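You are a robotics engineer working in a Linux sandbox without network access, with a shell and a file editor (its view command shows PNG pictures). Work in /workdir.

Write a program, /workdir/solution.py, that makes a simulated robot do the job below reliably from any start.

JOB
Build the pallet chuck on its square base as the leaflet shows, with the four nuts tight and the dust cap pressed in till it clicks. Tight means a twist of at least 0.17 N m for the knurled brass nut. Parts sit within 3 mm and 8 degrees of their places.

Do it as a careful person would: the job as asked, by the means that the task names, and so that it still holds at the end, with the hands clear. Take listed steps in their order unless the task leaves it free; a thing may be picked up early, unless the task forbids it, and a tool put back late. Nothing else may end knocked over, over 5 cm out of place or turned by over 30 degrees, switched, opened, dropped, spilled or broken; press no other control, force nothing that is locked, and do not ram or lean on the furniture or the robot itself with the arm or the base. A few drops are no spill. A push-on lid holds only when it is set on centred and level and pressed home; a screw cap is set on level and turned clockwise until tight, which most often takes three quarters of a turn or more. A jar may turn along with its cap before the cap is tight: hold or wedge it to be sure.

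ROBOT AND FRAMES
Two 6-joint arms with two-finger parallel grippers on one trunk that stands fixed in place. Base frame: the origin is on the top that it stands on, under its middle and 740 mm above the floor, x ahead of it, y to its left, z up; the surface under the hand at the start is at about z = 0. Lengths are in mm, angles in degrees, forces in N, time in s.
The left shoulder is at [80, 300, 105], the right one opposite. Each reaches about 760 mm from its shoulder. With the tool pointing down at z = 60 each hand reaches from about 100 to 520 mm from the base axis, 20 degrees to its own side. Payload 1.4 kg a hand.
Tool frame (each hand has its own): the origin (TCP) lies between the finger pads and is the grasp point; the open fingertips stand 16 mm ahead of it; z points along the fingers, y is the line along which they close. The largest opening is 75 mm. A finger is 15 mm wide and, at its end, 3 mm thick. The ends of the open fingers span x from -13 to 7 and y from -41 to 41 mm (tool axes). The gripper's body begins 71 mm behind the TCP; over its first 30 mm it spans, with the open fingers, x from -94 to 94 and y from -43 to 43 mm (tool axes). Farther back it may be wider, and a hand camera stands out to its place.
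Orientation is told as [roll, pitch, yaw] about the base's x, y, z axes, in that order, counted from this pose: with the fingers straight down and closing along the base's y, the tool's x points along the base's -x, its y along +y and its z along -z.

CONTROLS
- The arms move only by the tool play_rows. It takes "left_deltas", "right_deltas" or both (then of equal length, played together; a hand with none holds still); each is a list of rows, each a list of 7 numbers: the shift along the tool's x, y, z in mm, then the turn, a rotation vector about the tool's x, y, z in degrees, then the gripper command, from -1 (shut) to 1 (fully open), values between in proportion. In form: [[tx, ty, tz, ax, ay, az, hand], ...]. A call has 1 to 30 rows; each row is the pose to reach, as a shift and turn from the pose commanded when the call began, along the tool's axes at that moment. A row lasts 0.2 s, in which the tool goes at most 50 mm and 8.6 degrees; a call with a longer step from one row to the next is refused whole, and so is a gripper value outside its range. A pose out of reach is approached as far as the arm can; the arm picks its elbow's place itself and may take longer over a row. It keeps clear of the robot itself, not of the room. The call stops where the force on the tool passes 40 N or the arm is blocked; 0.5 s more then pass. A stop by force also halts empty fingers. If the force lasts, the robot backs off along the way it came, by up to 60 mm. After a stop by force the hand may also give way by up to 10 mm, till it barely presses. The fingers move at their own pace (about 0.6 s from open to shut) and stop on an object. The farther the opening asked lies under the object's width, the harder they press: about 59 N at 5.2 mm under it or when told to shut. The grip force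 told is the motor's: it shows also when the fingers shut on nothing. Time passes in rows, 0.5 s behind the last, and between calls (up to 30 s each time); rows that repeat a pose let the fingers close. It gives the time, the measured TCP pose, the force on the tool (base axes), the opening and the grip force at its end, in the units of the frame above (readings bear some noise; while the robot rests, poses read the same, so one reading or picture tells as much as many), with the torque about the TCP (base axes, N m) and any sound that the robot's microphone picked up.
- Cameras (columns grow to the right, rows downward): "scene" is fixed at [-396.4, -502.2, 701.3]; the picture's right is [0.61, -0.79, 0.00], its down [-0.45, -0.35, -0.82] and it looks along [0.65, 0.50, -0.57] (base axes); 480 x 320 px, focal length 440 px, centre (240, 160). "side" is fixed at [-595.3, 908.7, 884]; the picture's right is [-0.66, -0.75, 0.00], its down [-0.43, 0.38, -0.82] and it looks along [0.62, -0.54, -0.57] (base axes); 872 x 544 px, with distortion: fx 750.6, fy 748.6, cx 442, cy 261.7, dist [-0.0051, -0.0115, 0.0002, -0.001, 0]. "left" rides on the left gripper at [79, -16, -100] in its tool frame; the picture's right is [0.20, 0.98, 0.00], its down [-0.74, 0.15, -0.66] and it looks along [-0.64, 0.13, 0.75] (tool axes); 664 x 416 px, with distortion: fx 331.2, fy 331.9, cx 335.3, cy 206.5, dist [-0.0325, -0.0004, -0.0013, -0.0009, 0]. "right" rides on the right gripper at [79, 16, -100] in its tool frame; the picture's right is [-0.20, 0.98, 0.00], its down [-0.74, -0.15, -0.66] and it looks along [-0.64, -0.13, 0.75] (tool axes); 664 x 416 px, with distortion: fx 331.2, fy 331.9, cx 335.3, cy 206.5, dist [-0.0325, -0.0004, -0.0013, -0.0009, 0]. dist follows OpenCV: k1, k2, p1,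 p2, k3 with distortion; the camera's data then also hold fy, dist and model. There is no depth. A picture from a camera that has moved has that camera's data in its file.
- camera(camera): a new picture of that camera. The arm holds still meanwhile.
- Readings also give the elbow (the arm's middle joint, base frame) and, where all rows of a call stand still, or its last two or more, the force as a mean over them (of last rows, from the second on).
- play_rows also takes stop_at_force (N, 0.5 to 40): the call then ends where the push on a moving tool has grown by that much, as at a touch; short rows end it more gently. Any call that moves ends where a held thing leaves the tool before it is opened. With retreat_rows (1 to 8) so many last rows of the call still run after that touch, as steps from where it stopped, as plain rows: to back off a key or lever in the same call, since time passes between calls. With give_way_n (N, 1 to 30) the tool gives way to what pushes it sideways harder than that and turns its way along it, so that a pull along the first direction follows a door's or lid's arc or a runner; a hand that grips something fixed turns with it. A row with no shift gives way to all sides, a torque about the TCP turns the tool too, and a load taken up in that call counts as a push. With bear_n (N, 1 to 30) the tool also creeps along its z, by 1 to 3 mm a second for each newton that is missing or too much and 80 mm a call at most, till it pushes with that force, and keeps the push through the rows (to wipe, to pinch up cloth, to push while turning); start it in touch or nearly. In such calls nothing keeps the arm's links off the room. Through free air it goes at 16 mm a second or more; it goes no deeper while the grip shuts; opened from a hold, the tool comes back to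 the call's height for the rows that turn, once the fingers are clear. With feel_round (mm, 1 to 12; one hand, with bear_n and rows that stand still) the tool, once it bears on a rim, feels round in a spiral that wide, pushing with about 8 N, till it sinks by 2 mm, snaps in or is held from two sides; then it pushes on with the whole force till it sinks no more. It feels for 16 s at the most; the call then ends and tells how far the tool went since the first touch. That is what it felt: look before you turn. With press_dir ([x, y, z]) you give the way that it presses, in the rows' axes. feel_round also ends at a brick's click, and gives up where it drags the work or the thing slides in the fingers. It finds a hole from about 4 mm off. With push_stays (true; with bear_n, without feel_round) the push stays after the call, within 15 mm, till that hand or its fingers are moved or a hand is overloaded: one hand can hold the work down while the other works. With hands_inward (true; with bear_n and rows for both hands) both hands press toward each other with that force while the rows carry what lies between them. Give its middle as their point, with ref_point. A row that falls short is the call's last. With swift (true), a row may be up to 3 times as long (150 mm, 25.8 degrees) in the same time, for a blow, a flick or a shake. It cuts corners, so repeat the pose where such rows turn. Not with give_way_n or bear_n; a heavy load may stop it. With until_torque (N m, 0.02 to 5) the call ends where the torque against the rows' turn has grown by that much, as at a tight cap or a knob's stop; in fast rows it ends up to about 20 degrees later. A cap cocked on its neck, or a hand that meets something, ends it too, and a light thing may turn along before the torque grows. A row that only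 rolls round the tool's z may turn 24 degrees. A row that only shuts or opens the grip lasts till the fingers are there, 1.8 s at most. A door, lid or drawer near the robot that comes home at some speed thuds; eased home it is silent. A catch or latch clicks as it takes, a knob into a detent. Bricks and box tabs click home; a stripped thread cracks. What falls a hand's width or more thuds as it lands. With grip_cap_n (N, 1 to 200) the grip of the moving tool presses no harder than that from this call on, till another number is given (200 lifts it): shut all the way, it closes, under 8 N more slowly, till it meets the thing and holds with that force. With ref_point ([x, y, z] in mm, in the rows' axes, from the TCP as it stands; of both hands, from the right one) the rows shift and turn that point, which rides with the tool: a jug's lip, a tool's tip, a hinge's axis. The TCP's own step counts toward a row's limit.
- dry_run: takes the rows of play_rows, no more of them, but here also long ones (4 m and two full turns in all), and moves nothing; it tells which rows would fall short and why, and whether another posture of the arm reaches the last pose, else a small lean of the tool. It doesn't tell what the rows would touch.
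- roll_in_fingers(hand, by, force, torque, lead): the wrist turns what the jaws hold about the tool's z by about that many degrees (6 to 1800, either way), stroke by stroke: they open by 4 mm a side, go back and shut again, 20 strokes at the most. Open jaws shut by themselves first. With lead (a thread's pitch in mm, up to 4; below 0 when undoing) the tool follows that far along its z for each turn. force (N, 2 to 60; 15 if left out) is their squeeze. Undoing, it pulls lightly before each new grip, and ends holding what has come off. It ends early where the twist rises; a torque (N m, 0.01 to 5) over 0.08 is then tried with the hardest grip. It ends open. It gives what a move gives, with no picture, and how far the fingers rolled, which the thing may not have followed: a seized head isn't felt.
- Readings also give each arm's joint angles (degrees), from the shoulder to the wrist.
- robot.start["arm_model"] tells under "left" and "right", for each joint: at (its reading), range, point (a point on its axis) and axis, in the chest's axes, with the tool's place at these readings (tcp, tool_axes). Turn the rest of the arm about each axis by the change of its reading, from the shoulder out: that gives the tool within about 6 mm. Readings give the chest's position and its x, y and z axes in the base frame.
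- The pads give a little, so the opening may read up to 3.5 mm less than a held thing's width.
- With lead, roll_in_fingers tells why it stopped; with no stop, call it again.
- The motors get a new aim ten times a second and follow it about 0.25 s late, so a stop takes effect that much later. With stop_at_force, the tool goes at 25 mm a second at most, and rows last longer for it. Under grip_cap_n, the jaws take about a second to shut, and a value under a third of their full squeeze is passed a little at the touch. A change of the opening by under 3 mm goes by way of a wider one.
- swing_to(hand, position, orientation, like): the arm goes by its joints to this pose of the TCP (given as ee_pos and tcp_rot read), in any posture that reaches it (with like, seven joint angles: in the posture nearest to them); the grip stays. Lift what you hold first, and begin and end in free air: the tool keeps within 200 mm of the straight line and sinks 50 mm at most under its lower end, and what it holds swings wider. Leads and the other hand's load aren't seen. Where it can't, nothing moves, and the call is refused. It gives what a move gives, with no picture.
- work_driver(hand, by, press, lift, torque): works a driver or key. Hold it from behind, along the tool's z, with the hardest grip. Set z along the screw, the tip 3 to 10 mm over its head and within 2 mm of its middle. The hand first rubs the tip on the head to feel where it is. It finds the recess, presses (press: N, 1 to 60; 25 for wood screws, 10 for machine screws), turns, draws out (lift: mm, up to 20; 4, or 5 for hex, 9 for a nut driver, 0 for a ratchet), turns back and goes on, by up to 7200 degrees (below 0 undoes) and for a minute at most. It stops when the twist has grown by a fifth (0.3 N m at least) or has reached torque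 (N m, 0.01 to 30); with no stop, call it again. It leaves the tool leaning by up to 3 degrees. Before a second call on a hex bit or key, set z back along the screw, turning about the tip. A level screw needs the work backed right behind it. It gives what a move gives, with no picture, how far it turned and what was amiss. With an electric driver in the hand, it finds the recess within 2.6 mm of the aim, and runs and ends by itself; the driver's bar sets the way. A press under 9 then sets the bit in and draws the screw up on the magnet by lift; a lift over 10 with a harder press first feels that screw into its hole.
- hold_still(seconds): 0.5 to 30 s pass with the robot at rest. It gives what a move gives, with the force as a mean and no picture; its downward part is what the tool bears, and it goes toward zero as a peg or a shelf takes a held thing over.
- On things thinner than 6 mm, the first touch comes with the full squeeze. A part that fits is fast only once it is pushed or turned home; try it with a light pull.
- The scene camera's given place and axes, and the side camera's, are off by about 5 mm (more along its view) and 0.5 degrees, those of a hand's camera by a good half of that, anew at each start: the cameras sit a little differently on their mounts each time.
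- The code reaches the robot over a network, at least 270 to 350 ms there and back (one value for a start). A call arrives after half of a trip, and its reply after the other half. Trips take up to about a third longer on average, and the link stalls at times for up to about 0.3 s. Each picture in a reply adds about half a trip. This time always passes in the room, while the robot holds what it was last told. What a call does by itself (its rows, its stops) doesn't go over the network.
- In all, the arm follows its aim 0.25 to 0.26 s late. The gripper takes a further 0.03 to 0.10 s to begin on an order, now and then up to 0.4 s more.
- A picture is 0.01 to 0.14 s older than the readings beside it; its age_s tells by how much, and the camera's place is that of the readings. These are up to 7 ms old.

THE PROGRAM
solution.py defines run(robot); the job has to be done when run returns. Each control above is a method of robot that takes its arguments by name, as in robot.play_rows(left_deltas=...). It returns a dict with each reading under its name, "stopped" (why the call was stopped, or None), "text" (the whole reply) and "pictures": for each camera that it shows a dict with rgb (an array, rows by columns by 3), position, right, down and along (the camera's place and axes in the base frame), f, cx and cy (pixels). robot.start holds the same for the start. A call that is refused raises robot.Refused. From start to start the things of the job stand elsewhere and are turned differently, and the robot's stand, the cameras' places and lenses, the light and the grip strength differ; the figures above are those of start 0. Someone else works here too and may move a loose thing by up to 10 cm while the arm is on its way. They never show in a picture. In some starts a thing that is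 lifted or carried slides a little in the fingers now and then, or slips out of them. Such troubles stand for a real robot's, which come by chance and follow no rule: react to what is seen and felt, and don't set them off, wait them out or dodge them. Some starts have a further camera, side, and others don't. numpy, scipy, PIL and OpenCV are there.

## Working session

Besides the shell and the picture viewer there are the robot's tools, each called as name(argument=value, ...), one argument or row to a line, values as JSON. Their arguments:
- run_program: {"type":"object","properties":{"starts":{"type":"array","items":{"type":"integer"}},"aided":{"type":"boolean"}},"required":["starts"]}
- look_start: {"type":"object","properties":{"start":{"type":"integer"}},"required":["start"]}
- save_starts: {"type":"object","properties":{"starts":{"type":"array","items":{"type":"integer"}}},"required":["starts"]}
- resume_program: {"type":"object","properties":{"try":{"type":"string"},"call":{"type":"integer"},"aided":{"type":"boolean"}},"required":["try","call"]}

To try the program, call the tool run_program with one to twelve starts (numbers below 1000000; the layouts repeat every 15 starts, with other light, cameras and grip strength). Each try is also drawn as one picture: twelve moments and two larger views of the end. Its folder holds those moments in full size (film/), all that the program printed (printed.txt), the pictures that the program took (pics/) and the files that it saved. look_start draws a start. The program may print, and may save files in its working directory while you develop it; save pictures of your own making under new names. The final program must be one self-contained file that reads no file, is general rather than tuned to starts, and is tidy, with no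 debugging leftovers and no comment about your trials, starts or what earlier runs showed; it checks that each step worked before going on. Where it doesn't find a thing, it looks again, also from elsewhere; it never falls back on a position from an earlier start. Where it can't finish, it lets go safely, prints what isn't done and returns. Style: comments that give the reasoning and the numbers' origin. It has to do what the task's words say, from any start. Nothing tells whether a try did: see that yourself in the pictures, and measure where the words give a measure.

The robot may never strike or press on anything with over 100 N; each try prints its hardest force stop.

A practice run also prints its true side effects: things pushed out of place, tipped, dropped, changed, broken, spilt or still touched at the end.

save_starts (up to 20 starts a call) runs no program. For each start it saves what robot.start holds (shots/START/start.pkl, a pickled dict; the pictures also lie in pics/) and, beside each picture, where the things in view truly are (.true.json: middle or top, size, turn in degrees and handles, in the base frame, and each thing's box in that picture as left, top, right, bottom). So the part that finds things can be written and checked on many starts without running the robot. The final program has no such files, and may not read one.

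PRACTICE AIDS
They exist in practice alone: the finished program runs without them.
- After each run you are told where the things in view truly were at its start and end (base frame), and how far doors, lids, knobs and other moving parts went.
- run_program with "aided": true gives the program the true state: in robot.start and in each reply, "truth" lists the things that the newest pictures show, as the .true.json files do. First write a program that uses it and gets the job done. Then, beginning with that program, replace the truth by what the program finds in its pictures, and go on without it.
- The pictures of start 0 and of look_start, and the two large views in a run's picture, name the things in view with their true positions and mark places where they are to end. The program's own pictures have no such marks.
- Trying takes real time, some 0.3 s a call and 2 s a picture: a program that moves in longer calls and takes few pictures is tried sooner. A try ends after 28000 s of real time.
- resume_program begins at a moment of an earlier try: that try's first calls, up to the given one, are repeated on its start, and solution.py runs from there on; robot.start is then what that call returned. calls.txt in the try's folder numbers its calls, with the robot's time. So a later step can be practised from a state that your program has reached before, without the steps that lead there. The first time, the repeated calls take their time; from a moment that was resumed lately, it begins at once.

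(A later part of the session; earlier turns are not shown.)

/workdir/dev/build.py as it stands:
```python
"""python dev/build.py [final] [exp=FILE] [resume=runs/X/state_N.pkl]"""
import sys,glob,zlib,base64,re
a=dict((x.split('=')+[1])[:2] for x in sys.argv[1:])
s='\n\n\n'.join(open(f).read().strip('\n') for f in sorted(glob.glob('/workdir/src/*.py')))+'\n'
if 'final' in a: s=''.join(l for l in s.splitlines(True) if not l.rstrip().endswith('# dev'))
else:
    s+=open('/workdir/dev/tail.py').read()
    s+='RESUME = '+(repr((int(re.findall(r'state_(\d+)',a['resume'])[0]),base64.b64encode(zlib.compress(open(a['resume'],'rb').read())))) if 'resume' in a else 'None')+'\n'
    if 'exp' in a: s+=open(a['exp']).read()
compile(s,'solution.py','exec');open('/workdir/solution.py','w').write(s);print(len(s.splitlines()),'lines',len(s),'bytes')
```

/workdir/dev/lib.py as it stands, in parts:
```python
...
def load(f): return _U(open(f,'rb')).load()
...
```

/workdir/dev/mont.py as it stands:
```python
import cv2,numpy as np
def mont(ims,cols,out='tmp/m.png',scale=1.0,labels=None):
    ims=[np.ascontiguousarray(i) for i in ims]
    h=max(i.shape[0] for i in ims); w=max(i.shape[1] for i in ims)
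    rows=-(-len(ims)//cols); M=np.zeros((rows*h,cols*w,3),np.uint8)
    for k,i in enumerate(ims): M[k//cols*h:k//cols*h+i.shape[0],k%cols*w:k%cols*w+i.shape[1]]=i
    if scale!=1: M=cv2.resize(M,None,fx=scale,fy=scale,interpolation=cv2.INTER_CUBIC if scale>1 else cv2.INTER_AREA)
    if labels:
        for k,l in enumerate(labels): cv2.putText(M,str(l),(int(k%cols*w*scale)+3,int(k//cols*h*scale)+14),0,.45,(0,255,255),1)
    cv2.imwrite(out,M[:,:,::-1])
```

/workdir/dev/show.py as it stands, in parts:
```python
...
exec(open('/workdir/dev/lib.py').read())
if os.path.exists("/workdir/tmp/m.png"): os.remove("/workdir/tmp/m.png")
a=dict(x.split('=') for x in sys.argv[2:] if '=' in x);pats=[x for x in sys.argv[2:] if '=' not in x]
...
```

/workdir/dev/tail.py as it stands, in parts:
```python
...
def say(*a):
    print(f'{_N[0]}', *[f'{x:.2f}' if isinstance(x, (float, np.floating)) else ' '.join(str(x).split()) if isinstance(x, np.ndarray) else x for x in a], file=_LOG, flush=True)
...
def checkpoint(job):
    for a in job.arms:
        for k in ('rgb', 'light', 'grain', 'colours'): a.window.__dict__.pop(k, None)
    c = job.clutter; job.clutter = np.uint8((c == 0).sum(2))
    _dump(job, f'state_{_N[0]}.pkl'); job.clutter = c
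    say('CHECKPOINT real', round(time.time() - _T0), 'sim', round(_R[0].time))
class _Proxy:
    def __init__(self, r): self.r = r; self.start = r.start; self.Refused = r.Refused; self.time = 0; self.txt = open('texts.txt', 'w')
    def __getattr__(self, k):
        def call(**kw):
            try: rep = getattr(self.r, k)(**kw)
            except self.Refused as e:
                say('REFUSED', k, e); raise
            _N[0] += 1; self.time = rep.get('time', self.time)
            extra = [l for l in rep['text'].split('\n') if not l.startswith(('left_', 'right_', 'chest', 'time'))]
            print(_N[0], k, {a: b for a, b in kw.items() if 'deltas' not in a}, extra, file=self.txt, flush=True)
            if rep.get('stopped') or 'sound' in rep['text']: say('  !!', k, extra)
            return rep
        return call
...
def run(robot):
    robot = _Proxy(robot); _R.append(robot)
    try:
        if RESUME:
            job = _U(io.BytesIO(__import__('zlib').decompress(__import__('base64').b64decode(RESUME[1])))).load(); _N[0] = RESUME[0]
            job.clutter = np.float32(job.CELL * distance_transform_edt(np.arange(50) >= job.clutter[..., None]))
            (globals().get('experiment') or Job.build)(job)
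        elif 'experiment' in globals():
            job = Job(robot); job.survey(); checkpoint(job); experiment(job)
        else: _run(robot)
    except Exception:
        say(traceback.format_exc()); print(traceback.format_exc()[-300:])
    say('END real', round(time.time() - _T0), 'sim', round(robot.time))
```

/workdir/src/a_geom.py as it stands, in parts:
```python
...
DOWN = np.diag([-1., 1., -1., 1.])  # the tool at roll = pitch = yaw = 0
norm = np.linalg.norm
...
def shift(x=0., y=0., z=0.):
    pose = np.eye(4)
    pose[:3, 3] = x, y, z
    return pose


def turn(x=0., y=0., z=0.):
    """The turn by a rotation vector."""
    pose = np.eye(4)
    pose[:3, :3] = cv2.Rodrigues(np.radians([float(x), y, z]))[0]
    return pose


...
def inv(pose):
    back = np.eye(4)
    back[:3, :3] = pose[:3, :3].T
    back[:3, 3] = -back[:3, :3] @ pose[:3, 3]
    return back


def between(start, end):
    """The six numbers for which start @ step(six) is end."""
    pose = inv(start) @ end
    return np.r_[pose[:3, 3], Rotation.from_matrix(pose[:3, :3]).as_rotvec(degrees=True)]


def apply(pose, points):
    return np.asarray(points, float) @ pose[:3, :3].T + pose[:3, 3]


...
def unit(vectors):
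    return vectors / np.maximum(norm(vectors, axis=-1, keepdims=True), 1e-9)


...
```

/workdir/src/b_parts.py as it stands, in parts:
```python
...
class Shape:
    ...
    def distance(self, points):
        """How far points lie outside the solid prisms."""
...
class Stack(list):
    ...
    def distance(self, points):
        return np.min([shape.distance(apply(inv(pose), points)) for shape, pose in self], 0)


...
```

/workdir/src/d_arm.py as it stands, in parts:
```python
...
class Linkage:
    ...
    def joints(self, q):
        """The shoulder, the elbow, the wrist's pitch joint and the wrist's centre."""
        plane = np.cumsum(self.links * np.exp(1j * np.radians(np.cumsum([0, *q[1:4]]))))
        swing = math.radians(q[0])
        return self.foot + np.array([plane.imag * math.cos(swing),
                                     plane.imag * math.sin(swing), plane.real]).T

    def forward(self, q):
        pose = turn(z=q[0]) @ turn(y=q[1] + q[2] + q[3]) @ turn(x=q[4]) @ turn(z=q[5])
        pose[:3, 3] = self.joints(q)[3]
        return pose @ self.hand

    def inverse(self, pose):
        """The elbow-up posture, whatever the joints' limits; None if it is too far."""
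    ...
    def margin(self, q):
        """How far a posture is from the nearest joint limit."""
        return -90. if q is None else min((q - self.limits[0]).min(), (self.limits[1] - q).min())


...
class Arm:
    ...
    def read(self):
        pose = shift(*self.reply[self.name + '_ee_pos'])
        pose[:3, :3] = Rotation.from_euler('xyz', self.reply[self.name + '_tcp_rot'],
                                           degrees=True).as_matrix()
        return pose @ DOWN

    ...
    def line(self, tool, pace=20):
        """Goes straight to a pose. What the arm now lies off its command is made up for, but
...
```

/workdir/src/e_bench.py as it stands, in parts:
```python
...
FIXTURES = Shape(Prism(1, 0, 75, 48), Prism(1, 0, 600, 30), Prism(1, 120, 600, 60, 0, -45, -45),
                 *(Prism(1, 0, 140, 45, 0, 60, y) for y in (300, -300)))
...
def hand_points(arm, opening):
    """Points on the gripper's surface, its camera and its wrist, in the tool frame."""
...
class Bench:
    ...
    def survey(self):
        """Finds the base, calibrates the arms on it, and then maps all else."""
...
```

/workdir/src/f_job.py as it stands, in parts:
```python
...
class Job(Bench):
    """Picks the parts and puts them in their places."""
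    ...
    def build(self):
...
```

```bash
cd /workdir; grep -E 'PLAN|CHECK|done|grip' runs/009_start0/log.txt | cut -c1-140; awk '$1<570' runs/014_start0/log.txt | grep -E 'PLAN|CHECK|done|FOUND|not' | cut -c1-140; cat tmp/n2.py | head -40
```

```text
54 CHECKPOINT real 1 sim 0
54 PLAN seal 25.94 left [182.6 436.6] 0.00 14.30
60 grip [-0.4 0.2 -0.3 0.1 0. 0.2] lag[ 0.5 -0. 1.2] F[0. 0. 1.] w14.5
78 done 0.91 0.67 [-0.1 0.1 -0.7 0.7 0.3 0.3]
78 CHECKPOINT real 37 sim 143
78 PLAN spring 0.79 left [ 78. 148.6] 0.00 12
84 grip [ 0.3 1. 0. -0.1 0.1 0. ] lag[-0.9 0.3 1.6] F[1. 0. 1.] w11.2
193 done 0.76 0.83 [ 0.1 -0.2 -1. -0. 0.1 -0. ]
193 CHECKPOINT real 320 sim 384
193 PLAN spring 0.88 left [117.4 111.6] 0.00 12
200 grip [-0.3 0.5 1.2 -0.2 0. -0.1] lag[-0.1 0.7 1.1] F[-0. 1. 0.] w10.9
221 done 0.74 0.84 [-0.4 -0.3 -0.9 -0.1 0.4 0. ]
221 CHECKPOINT real 358 sim 424
221 PLAN spring 1.12 left [189.1 47.3] 0.00 12
227 grip [ 0.9 -0.2 0.2 -0.1 0.4 0.1] lag[0.8 0.3 0.5] F[ 0. 1. -0.] w11.3
246 done 0.75 0.81 [ 0.2 -0.1 -0.3 -0.2 0.2 -0. ]
246 CHECKPOINT real 396 sim 461
246 PLAN spring 1.23 left [361.1 386.7] 0.00 12
253 grip [ 0.2 -1.3 1.3 0.2 0. -0. ] lag[-0. -0.5 0.7] F[-0. -1. -0.] w11.5
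271 done 0.75 0.81 [ 0.1 0.3 -0.7 -0.2 0.1 -0.1]
271 CHECKPOINT real 436 sim 498
271 PLAN spring 1.92 left [471.3 451.3] 0.00 12
278 grip [-0.1 0.2 2.4 -0.2 0.1 -0. ] lag[-0.2 -0.1 0.5] F[2. 0. 0.] w11.1
298 done 0.76 0.84 [-0.2 0.2 -0.8 0.4 0.3 0.1]
298 CHECKPOINT real 481 sim 540
298 PLAN spring 2.32 left [455.6 87.4] 8.00 12
305 grip [-0.8 0. -0.3 -0. -0.5 -0.1] lag[-0.1 0.2 -0.4] F[ 1. -1. -0.] w11.2
339 done 0.82 0.89 [ 0.2 -0.4 0.1 -0.3 -0.5 0. ]
339 CHECKPOINT real 553 sim 608
339 PLAN barrel 1.42 left [434.2 232.8] 0.00 14.50
345 grip [ 0.7 0.8 -0.4 -0.1 0.3 -0.1] lag[-0.4 1.1 3.1] F[-1. 1. 0.] w15.7
364 done 0.85 0.72 [ 0. 0.3 -0.3 0.3 0.1 0.4]
364 CHECKPOINT real 590 sim 644
364 PLAN piston 16.57 left [469.4 377.2] 0.00 28
372 grip [-0.5 0.4 0.7 -0.1 -0.1 -0.2] lag[ 0.6 -0.3 -0.2] F[-2. -0. -0.] w26.7
390 done 0.70 0.86 [ 3.1 1.2 -3.7 0.1 -0.8 -0. ]
390 CHECKPOINT real 633 sim 683
390 PLAN ball cage 6.61 left [403.5 555.5] 0.00 40
399 grip [-0. 0.7 -0. -0. -0. 0.1] lag[0.1 0.6 0.4] F[1. 1. 0.] w38.6
416 done 0.69 0.96 [-0.3 0.3 1.7 1.8 -0.6 -0. ]
416 CHECKPOINT real 682 sim 723
416 PLAN cover 5.91 left [422.3 -78.9] 24.00 58
426 grip [ 0.1 0.4 -0.4 -0.1 -0. -0.1] lag[-0.7 -0.8 1.2] F[ 1. -2. 0.] w57.1
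459 done 0.72 0.75 [ 1.5 1.3 -0.2 0.1 0. 0.7]
459 CHECKPOINT real 809 sim 789
459 CHECKPOINT real 1 sim 0
459 PLAN nut 0.79 left [346.1 243.5] 0.00 22
461 the nut is not where it was
467 FOUND nut 1.34 [438.6 229.4]
467 CHECKPOINT real 21 sim 805
467 PLAN nut 1.09 left [181.3 -63.5] 0.00 22
492 done 0.75 0.92 [ 0.6 -0.4 0.4 -0.3 0.7 -0.2]
492 CHECKPOINT real 80 sim 843
492 PLAN nut 1.29 left [438.6 229.4] 0.00 22
514 done 0.69 0.92 [ 0.1 0.3 0.5 -1.3 -0.3 -0. ]
514 CHECKPOINT real 129 sim 875
514 PLAN nut 1.69 left [304.1 -51. ] 0.00 22
541 done 0.67 0.97 [ 0.5 0.3 1.4 -2.1 -2. 0. ]
541 CHECKPOINT real 186 sim 912
541 PLAN nut 3.54 left [230.6 65.3] 0.00 22
567 done 0.69 0.98 [-0.7 -0. 0.4 -0.3 2.5 -0.3]
567 CHECKPOINT real 251 sim 954
exec(open('dev/lib.py').read())
cv2.setNumThreads(1)
S=[0,2,5,6,7,8,9,10,11,12,13,14]
def job(s):
    st,log,_=pickle.load(open(f'runs/006_start{s}/log.pkl','rb'));t0=time.time()
    class R:
        start=st
        def camera(r,camera): return r.c
    r=R();b=Bench(r);A={a.name:a for a in b.arms}
    def view(l): r.c=l['c'];A[l['h']].note(l['r']);return A[l['h']].look()
    b.sweep=lambda aside:[view(l) for l in log if l['tag']=='survey']
    q={h:[[l for l in log if l['tag']=='base' and l['h']==h][i] for i in(0,1,4,5)] for h in A}
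    b.viewpoint=lambda *a:None;b.view_from=lambda a,_:view(q[a.name].pop(0))
    b.survey();tr=truthposes(st,log);E=[];bad=[]
    for k,T in tr:
        d=min([t.gap(T) for t in [b.base]+b.loose if t.kind is k],default=999);E.append(d)
        if d>5: bad.append((k.name,T[:2,3],round(d)))
    print(s,round(time.time()-t0),len(b.loose),len(tr),'err',np.median(E).round(1),bad,'few',[(t.kind.name,t.pose[:2,3].round(),len(t.sightings)) for t in b.loose if len(t.sightings)<2],flush=True)
    b.sweep=b.viewpoint=b.view_from=None
    for a in b.arms: a.robot=None
    del b.sweep,b.viewpoint,b.view_from
    pickle.dump(b,open(f'tmp/bench{s}.pkl','wb'))
    h=(b.clutter==0).sum(2);im=np.dstack([np.where(h>0,np.clip(70+h*12,0,255),0),b.bare*70,h*0]).astype(np.uint8);im=cv2.resize(im,None,fx=2,fy=2,interpolation=0)
    for t in [b.base]+b.loose:
        p=((t.pose[:3,3]-b.CORNER)/3).astype(int);cv2.circle(im,(int(p[1]),int(p[0])),int(t.kind.shape.prisms[0].a/3),(255,255,0) if t.kind is NUT else (255,255,255),1)
    return im[::-1,::-1]
if __name__=='__main__':
    from multiprocessing import Pool
    mont(Pool(2).map(job,S,1),3,labels=S)
```

```bash
cd /workdir; python - <<'E'
s=open('dev/tail.py').read()
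s=s.replace("""        def call(**kw):
            try: rep""","""        def call(**kw):
            if time.time() - _T0 > LIMIT: raise _Abort('GUARD: real time is up')
            try: rep""")
s=s.replace("class _Proxy:","class _Abort(BaseException): pass\nclass _Proxy:")
s=s.replace("    except Exception:\n        say(traceback","    except (Exception, _Abort):\n        say(traceback")
s=s.replace("job = Job(robot); job.survey(); checkpoint(job); experiment(job)","experiment(Job(robot))")
s=s.replace("or 'sound' in rep['text']:","or 'sound' in rep['text'] or (k != 'dry_run' and any('joints allow' not in l and l != 'taken' for l in extra)):")
open('dev/tail.py','w').write(s)
s=open('dev/build.py').read()
s=s.replace("    if 'exp' in a:","    s+=f'LIMIT = {int(a[\"limit\"])*60}\\n'\n    if 'exp' in a:")
s=s.replace('[final] [exp','[final] limit=MINUTES [exp')
open('dev/build.py','w').write(s)
E
cat > tmp/x6.py <<'E'
def experiment(job):
    rng = np.random.default_rng(int(abs(job.arms[0].q[1]) * 1e6) % 100000); out = []
    for _ in range(6000):
        if len(out) >= 450: break
        arm = job.arms[rng.integers(2)]
        swing, r, z, roll = rng.uniform(-120, 120), rng.uniform(70, 300), rng.choice([18, 28, 45, 70, 100, 140]), rng.uniform(-118, 118)
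        tilt = rng.choice([0, 0, 8, 16, 24, 32, 38, -15, -30])
        T = shift(*arm.linkage.foot) @ turn(z=swing) @ shift(r, 0, z) @ turn(z=roll) @ turn(y=-tilt) @ DOWN
        q = arm.linkage.inverse(T)
        if arm.linkage.margin(q) < 2: continue
        mid = arm.q.copy(); mid[0], mid[5] = q[0], q[5]
        mid = arm.linkage.inverse(shift(*arm.linkage.foot) @ turn(z=q[0]) @ shift(240, 0, 150) @ DOWN); mid[5] = q[5]
        way = list(np.linspace(arm.q, mid, 3))[1:] + [q]
        rows = [[*map(float, between(arm.linkage.forward(arm.aim), arm.linkage.forward(p))), 1.] for p in way]
        try: rep = arm.robot.dry_run(**{arm.name + '_deltas': rows})
        except arm.robot.Refused: continue
        out.append((arm.name, q, rep['text']))
        if len(out) % 50 == 0: pickle.dump(out, open('dry.pkl', 'wb'))
E
python dev/build.py limit=6 exp=tmp/x6.py
```

```text
1441 lines 72326 bytes
```

run_program(
  starts=[1,2,3],
)

```text
start 1: the program ran to its end; ended at 169 s after 450 calls; force stops 0; side effects: none; picture: runs/015_start1/film.png
truly, at the start (base frame, mm): square chuck base middle [343.0, 50.0, 41.0], turned -90.0 degrees; yellow die spring middle [397.0, 155.0, 13.0], turned 163.0 degrees; yellow die spring middle [333.0, -79.0, 13.0], turned 66.0 degrees; yellow die spring middle [191.0, 302.0, 13.0], turned 164.0 degrees; yellow die spring middle [205.0, 61.0, 13.0], turned -20.0 degrees; yellow die spring middle [191.0, 101.0, 13.0], turned 168.0 degrees; yellow die spring middle [354.0, 425.0, 13.0], turned -21.0 degrees; red seal middle [248.0, 397.0, 14.0], turned -92.0 degrees; chuck barrel middle [395.0, 254.0, 17.0], turned 3.0 degrees; steel piston middle [558.0, 360.0, 13.0], turned -177.0 degrees; brass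 ball cage middle [444.0, 418.0, 9.0], turned -27.0 degrees; teal chuck cover middle [427.0, -117.0, 13.0], turned -91.0 degrees; steel key block middle [241.0, -229.0, 14.0], turned 172.0 degrees; steel key block middle [167.0, -292.0, 14.0], turned 133.0 degrees; steel key block middle [154.0, -164.0, 14.0], turned -79.0 degrees; steel key block middle [171.0, 1.0, 14.0], turned 32.0 degrees
truly, at the end (base frame, mm): square chuck base middle [343.0, 50.0, 41.0], turned -90.0 degrees; yellow die spring middle [397.0, 155.0, 13.0], turned 163.0 degrees; yellow die spring middle [333.0, -79.0, 13.0], turned 66.0 degrees; yellow die spring middle [191.0, 302.0, 13.0], turned 164.0 degrees; yellow die spring middle [205.0, 61.0, 13.0], turned -20.0 degrees; yellow die spring middle [191.0, 101.0, 13.0], turned 168.0 degrees; yellow die spring middle [354.0, 425.0, 13.0], turned -21.0 degrees; red seal middle [248.0, 397.0, 14.0], turned -92.0 degrees; chuck barrel middle [395.0, 254.0, 17.0], turned 3.0 degrees; steel piston middle [558.0, 360.0, 13.0], turned -177.0 degrees; brass ball cage middle [444.0, 418.0, 9.0], turned -27.0 degrees; teal chuck cover middle [427.0, -117.0, 13.0], turned -91.0 degrees; steel key block middle [241.0, -229.0, 14.0], turned 172.0 degrees; steel key block middle [167.0, -292.0, 14.0], turned 133.0 degrees; steel key block middle [154.0, -164.0, 14.0], turned -79.0 degrees; steel key block middle [171.0, 1.0, 14.0], turned 32.0 degrees

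start 2: the program ran to its end; ended at 151 s after 450 calls; force stops 0; side effects: none; picture: runs/015_start2/film.png
truly, at the start (base frame, mm): square chuck base middle [309.0, 73.0, 41.0], turned -87.0 degrees; yellow die spring middle [334.0, 530.0, 13.0], turned -168.0 degrees; yellow die spring middle [253.0, 403.0, 13.0], turned -15.0 degrees; yellow die spring middle [254.0, -170.0, 13.0], turned 127.0 degrees; yellow die spring middle [203.0, 347.0, 13.0], turned 149.0 degrees; yellow die spring middle [207.0, 78.0, 13.0], turned 115.0 degrees; yellow die spring middle [247.0, -58.0, 13.0], turned 145.0 degrees; red seal middle [348.0, 402.0, 14.0], turned -87.0 degrees; chuck barrel middle [412.0, 259.0, 17.0], turned -158.0 degrees; steel piston middle [476.0, 403.0, 13.0], turned -138.0 degrees; brass ball cage middle [179.0, 256.0, 9.0], turned -31.0 degrees; teal chuck cover middle [423.0, -118.0, 13.0], turned 88.0 degrees; steel key block middle [450.0, -19.0, 14.0], turned 128.0 degrees; steel key block middle [315.0, -30.0, 14.0], turned 149.0 degrees; steel key block middle [304.0, -99.0, 14.0], turned 39.0 degrees; steel key block middle [308.0, -344.0, 14.0], turned -66.0 degrees
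truly, at the end (base frame, mm): square chuck base middle [309.0, 73.0, 41.0], turned -87.0 degrees; yellow die spring middle [334.0, 530.0, 13.0], turned -168.0 degrees; yellow die spring middle [253.0, 403.0, 13.0], turned -15.0 degrees; yellow die spring middle [254.0, -170.0, 13.0], turned 127.0 degrees; yellow die spring middle [203.0, 347.0, 13.0], turned 149.0 degrees; yellow die spring middle [207.0, 78.0, 13.0], turned 115.0 degrees; yellow die spring middle [247.0, -58.0, 13.0], turned 145.0 degrees; red seal middle [348.0, 402.0, 14.0], turned -87.0 degrees; chuck barrel middle [412.0, 259.0, 17.0], turned -158.0 degrees; steel piston middle [476.0, 403.0, 13.0], turned -138.0 degrees; brass ball cage middle [179.0, 256.0, 9.0], turned -31.0 degrees; teal chuck cover middle [423.0, -118.0, 13.0], turned 88.0 degrees; steel key block middle [450.0, -19.0, 14.0], turned 128.0 degrees; steel key block middle [315.0, -30.0, 14.0], turned 149.0 degrees; steel key block middle [304.0, -99.0, 14.0], turned 39.0 degrees; steel key block middle [308.0, -344.0, 14.0], turned -66.0 degrees

start 3: the program ran to its end; ended at 138 s after 450 calls; force stops 0; side effects: none; picture: runs/015_start3/film.png
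truly, at the start (base frame, mm): square chuck base middle [274.0, -49.0, 41.0], turned 89.0 degrees; yellow die spring middle [158.0, 39.0, 13.0], turned 137.0 degrees; yellow die spring middle [330.0, 90.0, 13.0], turned -135.0 degrees; yellow die spring middle [433.0, 35.0, 13.0], turned 99.0 degrees; yellow die spring middle [291.0, 42.0, 13.0], turned -135.0 degrees; yellow die spring middle [381.0, -14.0, 13.0], turned 23.0 degrees; yellow die spring middle [417.0, -54.0, 13.0], turned -116.0 degrees; red seal middle [238.0, 280.0, 14.0], turned -114.0 degrees; chuck barrel middle [486.0, 321.0, 17.0], turned 174.0 degrees; steel piston middle [446.0, 109.0, 13.0], turned -75.0 degrees; brass ball cage middle [384.0, 290.0, 9.0], turned -69.0 degrees; teal chuck cover middle [443.0, -175.0, 13.0], turned 90.0 degrees; steel key block middle [265.0, -245.0, 14.0], turned 24.0 degrees; steel key block middle [278.0, -330.0, 14.0], turned 75.0 degrees; steel key block middle [340.0, -496.0, 14.0], turned 44.0 degrees; steel key block middle [470.0, -425.0, 14.0], turned 77.0 degrees
truly, at the end (base frame, mm): square chuck base middle [274.0, -49.0, 41.0], turned 89.0 degrees; yellow die spring middle [158.0, 39.0, 13.0], turned 137.0 degrees; yellow die spring middle [330.0, 90.0, 13.0], turned -135.0 degrees; yellow die spring middle [433.0, 35.0, 13.0], turned 99.0 degrees; yellow die spring middle [291.0, 42.0, 13.0], turned -135.0 degrees; yellow die spring middle [381.0, -14.0, 13.0], turned 23.0 degrees; yellow die spring middle [417.0, -54.0, 13.0], turned -116.0 degrees; red seal middle [238.0, 280.0, 14.0], turned -114.0 degrees; chuck barrel middle [486.0, 321.0, 17.0], turned 174.0 degrees; steel piston middle [446.0, 109.0, 13.0], turned -75.0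 degrees; brass ball cage middle [384.0, 290.0, 9.0], turned -69.0 degrees; teal chuck cover middle [443.0, -175.0, 13.0], turned 90.0 degrees; steel key block middle [265.0, -245.0, 14.0], turned 24.0 degrees; steel key block middle [278.0, -330.0, 14.0], turned 75.0 degrees; steel key block middle [340.0, -496.0, 14.0], turned 44.0 degrees; steel key block middle [470.0, -425.0, 14.0], turned 77.0 degrees
```

```bash
cd /workdir; cat > tmp/d1.py <<'E'
exec(open('dev/lib.py').read())
import re,collections
D=[d for f in glob.glob('runs/015_*/dry.pkl') for d in pickle.load(open(f,'rb'))]
print(collections.Counter(re.sub(r'-?\d+\.\d+','N',d[2]).replace('left','H').replace('right','H')[:170] for d in D).most_common(8))
b=pickle.load(open('tmp/bench0.pkl','rb'));L=b.arms[0].linkage;print(L.limits,L.links,L.foot,L.hand[:3,3])
im=np.full((700,1500,3),255,np.uint8)
for h,q,t in D:
    s=1 if h=='left' else -1
    bad='row 3' in t or 'rows' in t and 'short' in t
    c=(0,0,255) if 'body' in t else (255,0,0) if 'short' in t else (0,160,0)
    w=L.joints(q)[3]-L.foot;r=math.hypot(*w[:2])
    cv2.circle(im,(int(r*2),int(680-w[2]*1.8)),3,c,-1)
    cv2.circle(im,(int(1100-s*r*1.3*math.sin(math.radians(q[0]))),int(450-r*1.3*math.cos(math.radians(q[0])))),3,c,-1)
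for r in range(0,350,50): cv2.line(im,(2*r,0),(2*r,700),(200,200,200)); cv2.circle(im,(1100,450),int(r*1.3),(200,200,200))
cv2.imwrite('tmp/m.png',im)
E
python tmp/d1.py
```

```text
[('every row is in reach', 853), ("H hand would fall short: row 3 (row 3: the arm would meet the robot's body; short by N mm and N degrees; no clear posture reaches the last pose from here)", 161), ("H hand would fall short: row 3 (row 3: the arm would meet the robot's body; short by N mm and N degrees; no clear posture reaches the last pose from here; it does with th", 132), ("H hand would fall short: row 2, 3 (row 2: the arm would meet the robot's body; short by N mm and N degrees; no clear posture reaches the last pose from here)", 48), ("H hand would fall short: row 2, 3 (row 2: the arm would meet the robot's body; short by N mm and N degrees; another posture of the arm reaches the last pose)", 41), ('H hand would fall short: row 2, 3 (row 2: joint 6 at its end (1 is at the shoulder); short by N mm and N degrees; another posture of the arm reaches the last pose)', 39), ("H hand would fall short: row 2, 3 (row 2: the arm would meet the robot's body; short by N mm and N degrees; no clear posture reaches the last pose from here; it does with", 38), ('H hand would fall short: row 2, 3 (row 2: joint 6 at its end (1 is at the shoulder); short by N mm and N degrees; no clear posture reaches the last pose from here)', 20)]
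[[-173.  -88.  -62. -178.  -88. -118.]
 [ 148.  118.   85.   -2.   88.  118.]] [105.   +20.j   264.06  -0.05j  59.93+244.97j -74.01  +0.02j] [ 59.9 299.9   0. ] [ -43.99   -0.02 -166.27]
```

View /workdir/tmp/m.png

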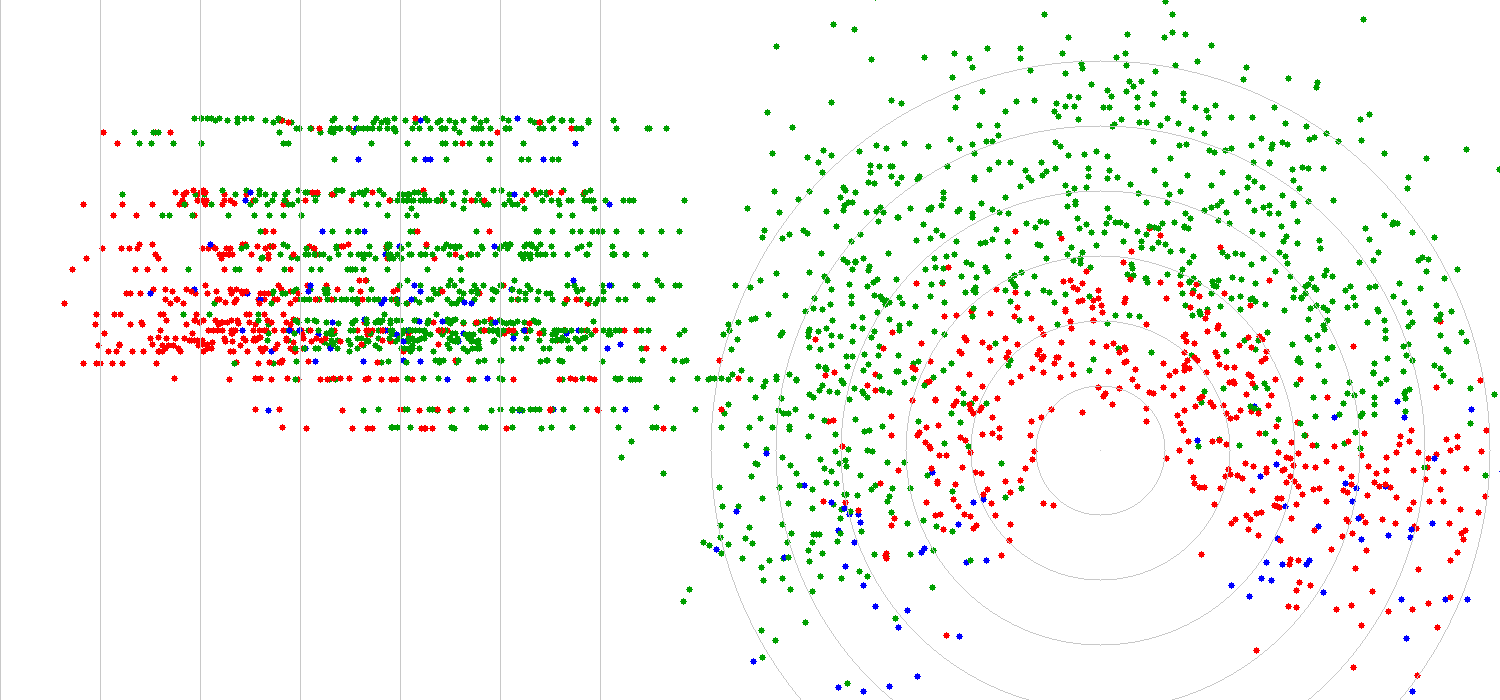

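```bash
cd /workdir; cat > tmp/d2.py <<'E'
exec(open('dev/lib.py').read())
D=[d for f in glob.glob('runs/015_*/dry.pkl') for d in pickle.load(open(f,'rb')) if 'row 2' not in d[2] and 'row 1' not in d[2]]
b=pickle.load(open('tmp/bench0.pkl','rb'));A={a.name:a for a in b.arms}
own=[(h,q,'body' in t) for h,q,t in D if q[0]*A[h].side>-65]
bad=np.array([d[2] for d in own]);print(len(own),bad.sum())
T=np.array([A[h].linkage.forward(q) for h,q,_ in own]);S=np.array([A[h].linkage.joints(q)[0] for h,q,_ in own])
res=[]
for x in (-64,-54,-44,-34,-24):
  for z in range(-160,-20,10):
    for dz in (-40,-20,0):
      d=norm(T[:,:3,:3]@[x,0,z]+T[:,:3,3]-S-[0,0,dz],axis=1);R=d[bad].max();res.append(((d[~bad]<R).sum(),x,z,dz,R,d[~bad].min()))
print(sorted(res)[:8])
pole=[(h,q,'body' in t) for h,q,t in D if q[0]*A[h].side<=-50]
_,x,z,dz,R,_=sorted(res)[0]
pole=[(h,q,bd) for h,q,bd in pole if norm(apply(A[h].linkage.forward(q),[x,0,z])-A[h].linkage.joints(q)[0]-[0,0,dz])>R]
for h,q,bd in pole:
    a=A[h];g=FIXTURES.distance(apply(a.linkage.forward(q),hand_points(a,75))).min()
    w=apply(a.linkage.forward(q),[x,0,z])
    if bd or g<25: print(h[0],int(bd),round(g),round(q[0]),round(norm(w[:2])),end=' | ')
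E
python tmp/d2.py
```

```text
1013 245
[(157, -24, -100, -20, 170.41954229065246, 100.01637593579865), (161, -24, -90, 0, 161.55430812562915, 92.043281134755), (169, -24, -90, -20, 168.89796425529713, 94.97164782256807), (171, -24, -110, -20, 175.8659546766478, 105.76831765953402), (173, -34, -100, -20, 179.009861100594, 107.56593048892233), (174, -34, -90, 0, 170.47238098159016, 100.71071028797894), (174, -24, -100, 0, 166.29140826978875, 95.23264585599321), (181, -34, -110, -20, 184.19768269955964, 112.93401156048945)]
r 1 -25 92 89 | r 0 22 57 163 | l 0 1 -80 114 | l 1 -15 -91 82 | l 0 15 -74 125 | r 0 13 82 150 | l 0 16 -75 139 | l 1 34 -94 127 | r 0 -50 77 134 | l 1 -10 -86 106 | r 1 -15 90 83 | l 0 12 -78 124 | l 0 22 -78 132 | r 1 -37 87 58 | r 0 7 83 124 | l 0 17 -79 119 | l 0 12 -76 158 | l 0 -25 -94 90 | r 0 9 62 199 | l 0 2 -75 120 | l 0 0 -66 164 | r 0 20 77 190 | r 1 -9 85 106 | r 0 23 61 165 | l 1 -37 -93 52 | r 0 17 66 184 | r 0 -19 71 144 | r 0 4 66 183 | l 0 -23 -71 118 | r 1 -5 80 95 | l 1 -20 -69 113 | r 0 12 65 217 | l 0 16 -60 183 | r 0 18 61 181 | r 0 -3 73 161 | r 0 17 83 130 | l 0 -15 -74 129 | l 0 12 -78 123 | l 1 -12 -87 83 | l 0 4 -73 153 | r 0 21 74 149 | r 0 24 76 132 | l 0 21 -68 157 | l 1 -7 -88 76 | l 1 -21 -79 96 | l 0 15 -79 172 | l 0 2 -82 118 | l 1 -9 -83 88 | r 0 4 63 173 | l 0 15 -69 160 | r 0 -18 86 128 | l 0 5 -81 106 | r 0 15 53 233 | r 1 -20 90 66 | l 0 3 -81 110 | r 0 12 79 184 | l 0 13 -67 158 | l 0 -28 -86 107 | r 0 17 88 209 | r 0 -17 71 119 | r 0 -44 74 131 | r 1 -43 90 49 | r 0 18 81 128 | r 0 -34 93 104 | l 1 -8 -88 93 | l 1 -22 -88 91 | 
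```

```bash
cd /workdir; cat > tmp/d3.py <<'E'
exec(open('tmp/d2.py').read().split('res=[]')[0])
F=np.array([A[h].linkage.foot for h,q,_ in own]);Q=np.array([q for h,q,_ in own])
im=np.full((640,1500,3),255,np.uint8)
for t,s,f,bd,q in zip(T,S,F,bad,Q):
    p=apply(inv(t),s);c=(0,0,255) if bd else (0,160,0)
    cv2.circle(im,(int(330+p[1]*1.4),int(250-p[0]*1.4)),3,c,-1 if p[2]<-50 else 1)
    m=apply(t,[-44,0,-60])-f;cv2.circle(im,(int(650+norm(m[:2])*2),int(620-m[2]*2.6)),3,c,-1)
    cv2.circle(im,(int(1250+q[2]*2.5),int(320+q[5]*2.5)),2,c,-1)
cv2.imwrite('tmp/m.png',im)
res=[]
for x in (-44,-34):
  for z in range(-200,0,10):
   for H in (60,80,105,130):
    for off in (0,.5,1,2):
      P=T[:,:3,:3]@[x,0,z]+T[:,:3,3]-F-(S-F)*[off,off,0];P[:,2]=np.maximum(P[:,2]-H,0)
      d=norm(P,axis=1);R=np.sort(d[bad])[-3];res.append(((d[~bad]<R).sum(),x,z,H,off,round(R),round(d[bad].max()),round(d[~bad].min())))
print(sorted(res)[:8])
E
python tmp/d3.py
```

```text
1013 245
[(147, -34, -110, 105, 0.5, 177, 190, 117), (147, -34, -110, 105, 1, 168, 180, 107), (147, -34, -110, 105, 2, 151, 160, 88), (149, -34, -100, 105, 1, 167, 174, 104), (150, -34, -120, 105, 0, 189, 205, 130), (150, -34, -120, 105, 0.5, 181, 196, 122), (150, -34, -110, 105, 0, 186, 200, 127), (151, -34, -120, 105, 1, 172, 186, 112)]
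```

View /workdir/tmp/m.png

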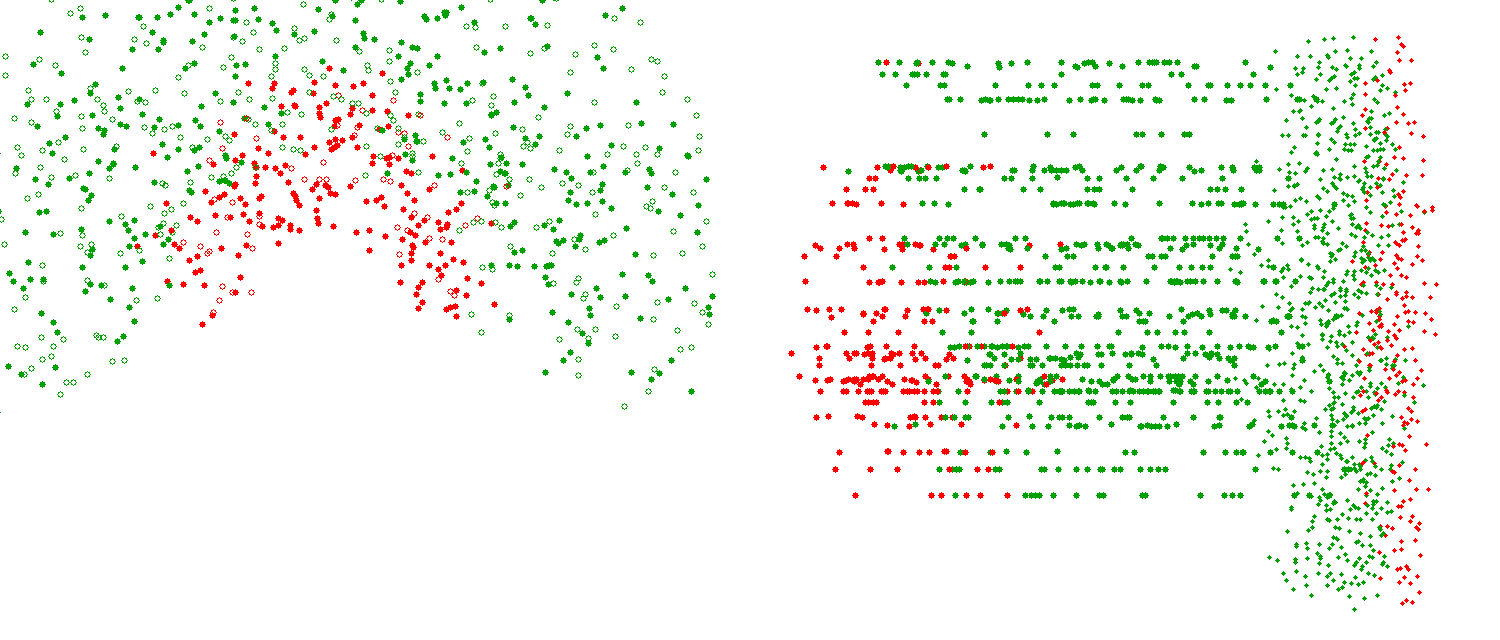

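```bash
cd /workdir; cat > tmp/d3.py <<'E'
exec(open('tmp/d2.py').read().split('res=[]')[0])
J=np.array([A[h].linkage.joints(q) for h,q,_ in own]);Q=np.array([q for h,q,_ in own])
res=[]
for x in (-54,-44,-34,-24,-14):
  for z in range(-260,10,15):
   for ext in (0,40,80):
      P=T[:,:3,:3]@[x,0,z]+T[:,:3,3]-J[:,0];u=unit(J[:,1]-J[:,0]);t=np.clip((P*u).sum(1),-ext,264)
      d=norm(P-u*t[:,None],axis=1);R=np.sort(d[bad])[-3];res.append(((d[~bad]<R).sum(),x,z,ext,round(R),round(d[bad].max()),round(d[~bad].min())))
print(sorted(res)[:8])
im=np.full((500,1300,3),255,np.uint8)
for q,bd,j in zip(Q,bad,J):
    c=(0,0,255) if bd else (0,160,0)
    cv2.circle(im,(int(100+q[2]*6),int(-q[3]*3.5)),3,c,-1 if abs(q[4])<8 else 1)
    cv2.circle(im,(int(750+q[2]*6),int(200-q[1]*3.5)),3,c,-1 if abs(q[4])<8 else 1)
cv2.imwrite('tmp/m.png',im)
E
python tmp/d3.py
```

```text
1013 245
[(127, -14, -125, 0, 155, 162, 98), (128, -14, -140, 0, 160, 167, 98), (128, -14, -125, 40, 155, 162, 86), (128, -14, -125, 80, 155, 162, 85), (129, -14, -140, 40, 160, 167, 89), (129, -14, -140, 80, 160, 167, 89), (130, -14, -110, 0, 151, 158, 92), (132, -14, -110, 40, 151, 158, 86)]
```

View /workdir/tmp/m.png

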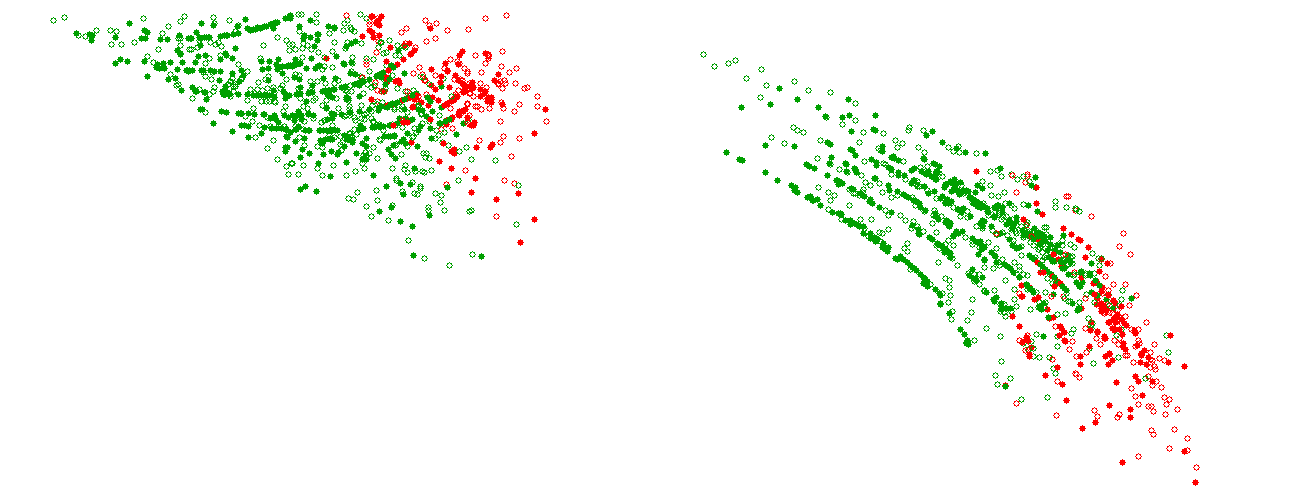

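```bash
cd /workdir; cat > tmp/d4.py <<'E'
exec(open('tmp/d2.py').read().split('res=[]')[0])
from scipy.optimize import minimize
J=np.array([A[h].linkage.joints(q) for h,q,_ in own]);Q=np.array([q for h,q,_ in own]);F=np.array([A[h].linkage.foot for h,q,_ in own]);sd=np.array([A[h].side for h,_,_ in own])
def dist(p,kind):
    P=np.einsum('nij,nj->ni',T[:,:3,:3],np.c_[0*sd+p[0],sd*p[1],0*sd+p[2]])+T[:,:3,3]
    if kind==0: P=P-J[:,0];u=unit(J[:,1]-J[:,0]);t=np.clip((P*u).sum(1),0,264);return norm(P-u*t[:,None],axis=1)
    P=P-F;P[:,2]=np.maximum(P[:,2]-(50,80,105)[kind-1],0);return norm(P,axis=1)
left=bad.copy()
C=[((x,y,z),k) for x in range(-104,110,15) for y in range(-60,61,15) for z in range(-260,20,15) for k in range(4)]
Ds=np.array([dist(*c) for c in C]);R=Ds[:,~bad].min(1);cov=Ds<R[:,None]
for it in range(7):
    n=(cov&left).sum(1);i=n.argmax();left&=~cov[i];print(C[i],round(R[i]),n[i],left.sum())
print(Q[left][:15].round())
E
python tmp/d4.py
```

```text
1013 245
((-44, 0, -125), 0) 122 121 124
((91, -15, -125), 0) 51 51 73
((-44, 0, 10), 0) 108 20 53
((76, -30, -125), 0) 61 11 42
((-14, -45, -65), 0) 73 8 34
((-14, 60, -95), 1) 108 6 28
((76, -15, -125), 3) 82 4 24
[[  69.    8.   38.  -17.   -6.   11.]
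 [ -26.  -43.   46.  -12.   23.   69.]
 [  74.    7.   46.  -26.   12.  -21.]
 [  74.    1.   53.  -28.  -17.   31.]
 [  84.    5.   46.  -24.  -13.   23.]
 [ -24.  -53.   43.  -21.    3.    5.]
 [ -85.  -28.   52.  -21.   16.  103.]
 [ -53.  -31.   50.  -18.   -0.   57.]
 [-100.    7.   46.  -29.   19.  -36.]
 [  82.  -34.   50.  -23.    4.   29.]
 [  54.  -36.   51.  -12.  -24.  -96.]
 [  43.   -5.   57.  -37.   26.  -58.]
 [ -10.  -31.   55.  -24.   -0.  -37.]
 [  60.  -11.   48.  -23.    7.  -27.]
 [  59.  -23.   51.  -28.   -0.  -56.]]
```

```bash
cd /workdir; cat > tmp/d5.py <<'E'
exec(open('tmp/d4.py').read().split('left=bad')[0])
res=[]
for z in (-160,-125,-90,-50,0):
 a=dist((-44,0,z),0)
 for cam in ((91,-15,-125),(79,-16,-100),(110,-16,-125),(60,-16,-125)):
  c=dist(cam,0)
  for ra in range(110,170,3):
    for rc in range(40,110,3):
        m=(a<ra)|(c<rc);res.append((4*(bad&~m).sum()+(m&~bad).sum(),(bad&~m).sum(),(m&~bad).sum(),z,cam,ra,rc))
print(*sorted(res)[:4],min(r for r in res if r[4][0]==79),sep='\n')
_,_,_,z,cam,ra,rc=min(r for r in res if r[4][0]==79);g=np.minimum(dist((-44,0,z),0)-ra,dist(cam,0)-rc)
for lo in range(-40,30,5): m=(g>=lo)&(g<lo+5);print(lo,bad[m].sum(),m.sum(),end=' | ')
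for s in (1,2,3):
  for h in A:
    d=[('body' in t,q[2]) for hh,q,t in pickle.load(open(f'runs/015_start{s}/dry.pkl','rb')) if hh==h and 'row 2' not in t and q[0]*A[h].side>-65 and 44<q[2]<54];print(s,h,np.mean([x[0] for x in d]).round(2),end='; ')
E
python tmp/d5.py
```

```text
1013 245
(95, 10, 55, -90, (60, -16, -125), 140, 85)
(95, 12, 47, -90, (60, -16, -125), 140, 82)
(97, 9, 61, -90, (60, -16, -125), 140, 88)
(97, 12, 49, -90, (60, -16, -125), 137, 85)
(106, 10, 66, -90, (79, -16, -100), 140, 73)
-40 15 15 | -35 19 20 | -30 18 18 | -25 28 34 | -20 14 18 | -15 13 28 | -10 8 27 | -5 9 30 | 0 2 26 | 5 2 32 | 10 2 25 | 15 3 33 | 20 0 27 | 25 0 22 | 1 left 0.39; 1 right 0.18; 2 left 0.32; 2 right 0.22; 3 left 0.25; 3 right 0.34; 
```

```bash
cd /workdir; cat runs/009_start0/log.txt <(awk '$1<570' runs/014_start0/log.txt) | awk '$2=="PLAN"{n=$3} $2=="down"||$2=="rub"{h=h" "$3} $2=="above"{h=""} $2=="base"{b=b" "$3"/"$4} $2=="held"{e=e" "$3} $2=="done"{print n":"h" | base"substr(b,1,70)" | held"substr(e,1,30); b="";e=""}'
```

```text
seal: 32.15 | base 0.76/0.57 0.81/0.55 0.83/0.67 | held 0.71 0.82 0.86
spring: 30.97 28.68 26.10 21.38 | base 0.84/0.74 0.81/0.72 0.81/0.69 0.80/0.67 0.80/0.67 0.81/0.70 0.83/0.71 | held 0.20 0.34 0.32 0.36 0.31 0.31
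spring: 32.20 28.81 24.74 21.94 | base 0.83/0.72 0.83/0.72 0.81/0.75 | held 0.18 0.28 0.23
spring: 32.48 28.31 22.82 21.60 | base 0.85/0.72 0.84/0.71 0.83/0.73 | held 0.20 0.24 0.23
spring: 32.49 27.95 23.13 21.63 | base 0.83/0.76 0.83/0.72 0.81/0.75 | held 0.36 0.34 0.32
spring: 29.75 26.06 24.01 21.91 | base 0.84/0.77 0.83/0.75 0.82/0.80 | held 0.41 0.28 0.31
spring: 32.37 32.05 29.84 27.25 24.26 22.26 | base 0.81/0.76 0.81/0.76 0.81/0.77 0.79/0.79 | held 0.42 0.30 0.34 0.31
barrel: 31.82 27.55 26.22 | base 0.76/0.43 0.74/0.51 0.57/0.84 | held 0.81 0.79 0.84
piston: 60.44 58.25 53.06 49.75 47.76 47.78 | base 0.76/0.41 0.75/0.37 0.39/0.80 | held 0.52 0.56 0.57
ball: 71.72 70.22 64.71 61.63 57.62 57.42 | base 0.77/0.63 0.79/0.62 0.73/0.80 | held 0.56 0.54 0.57
cover: 81.46 81.17 81.50 79.19 75.79 72.27 69.98 68.18 67.98 67.95 65.00 63.07 60.73 60.56 | base 0.78/0.25 0.51/0.01 0.78/0.01 0.14/0.72 | held 0.80 0.76 0.76 0.76
nut: 81.37 78.89 76.47 76.28 | base 0.61/0.55 0.63/0.51 0.64/0.56 | held 0.59 0.57 0.59
nut: 80.35 77.86 75.18 | base 0.75/0.78 0.73/0.77 0.76/0.81 | held 0.63 0.62 0.67
nut: 81.88 78.01 75.39 | base 0.78/0.69 0.76/0.66 0.77/0.72 | held 0.55 0.56 0.57
nut: 82.18 80.67 76.77 76.68 | base 0.67/0.74 0.66/0.73 0.68/0.81 | held 0.67 0.65 0.66
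```

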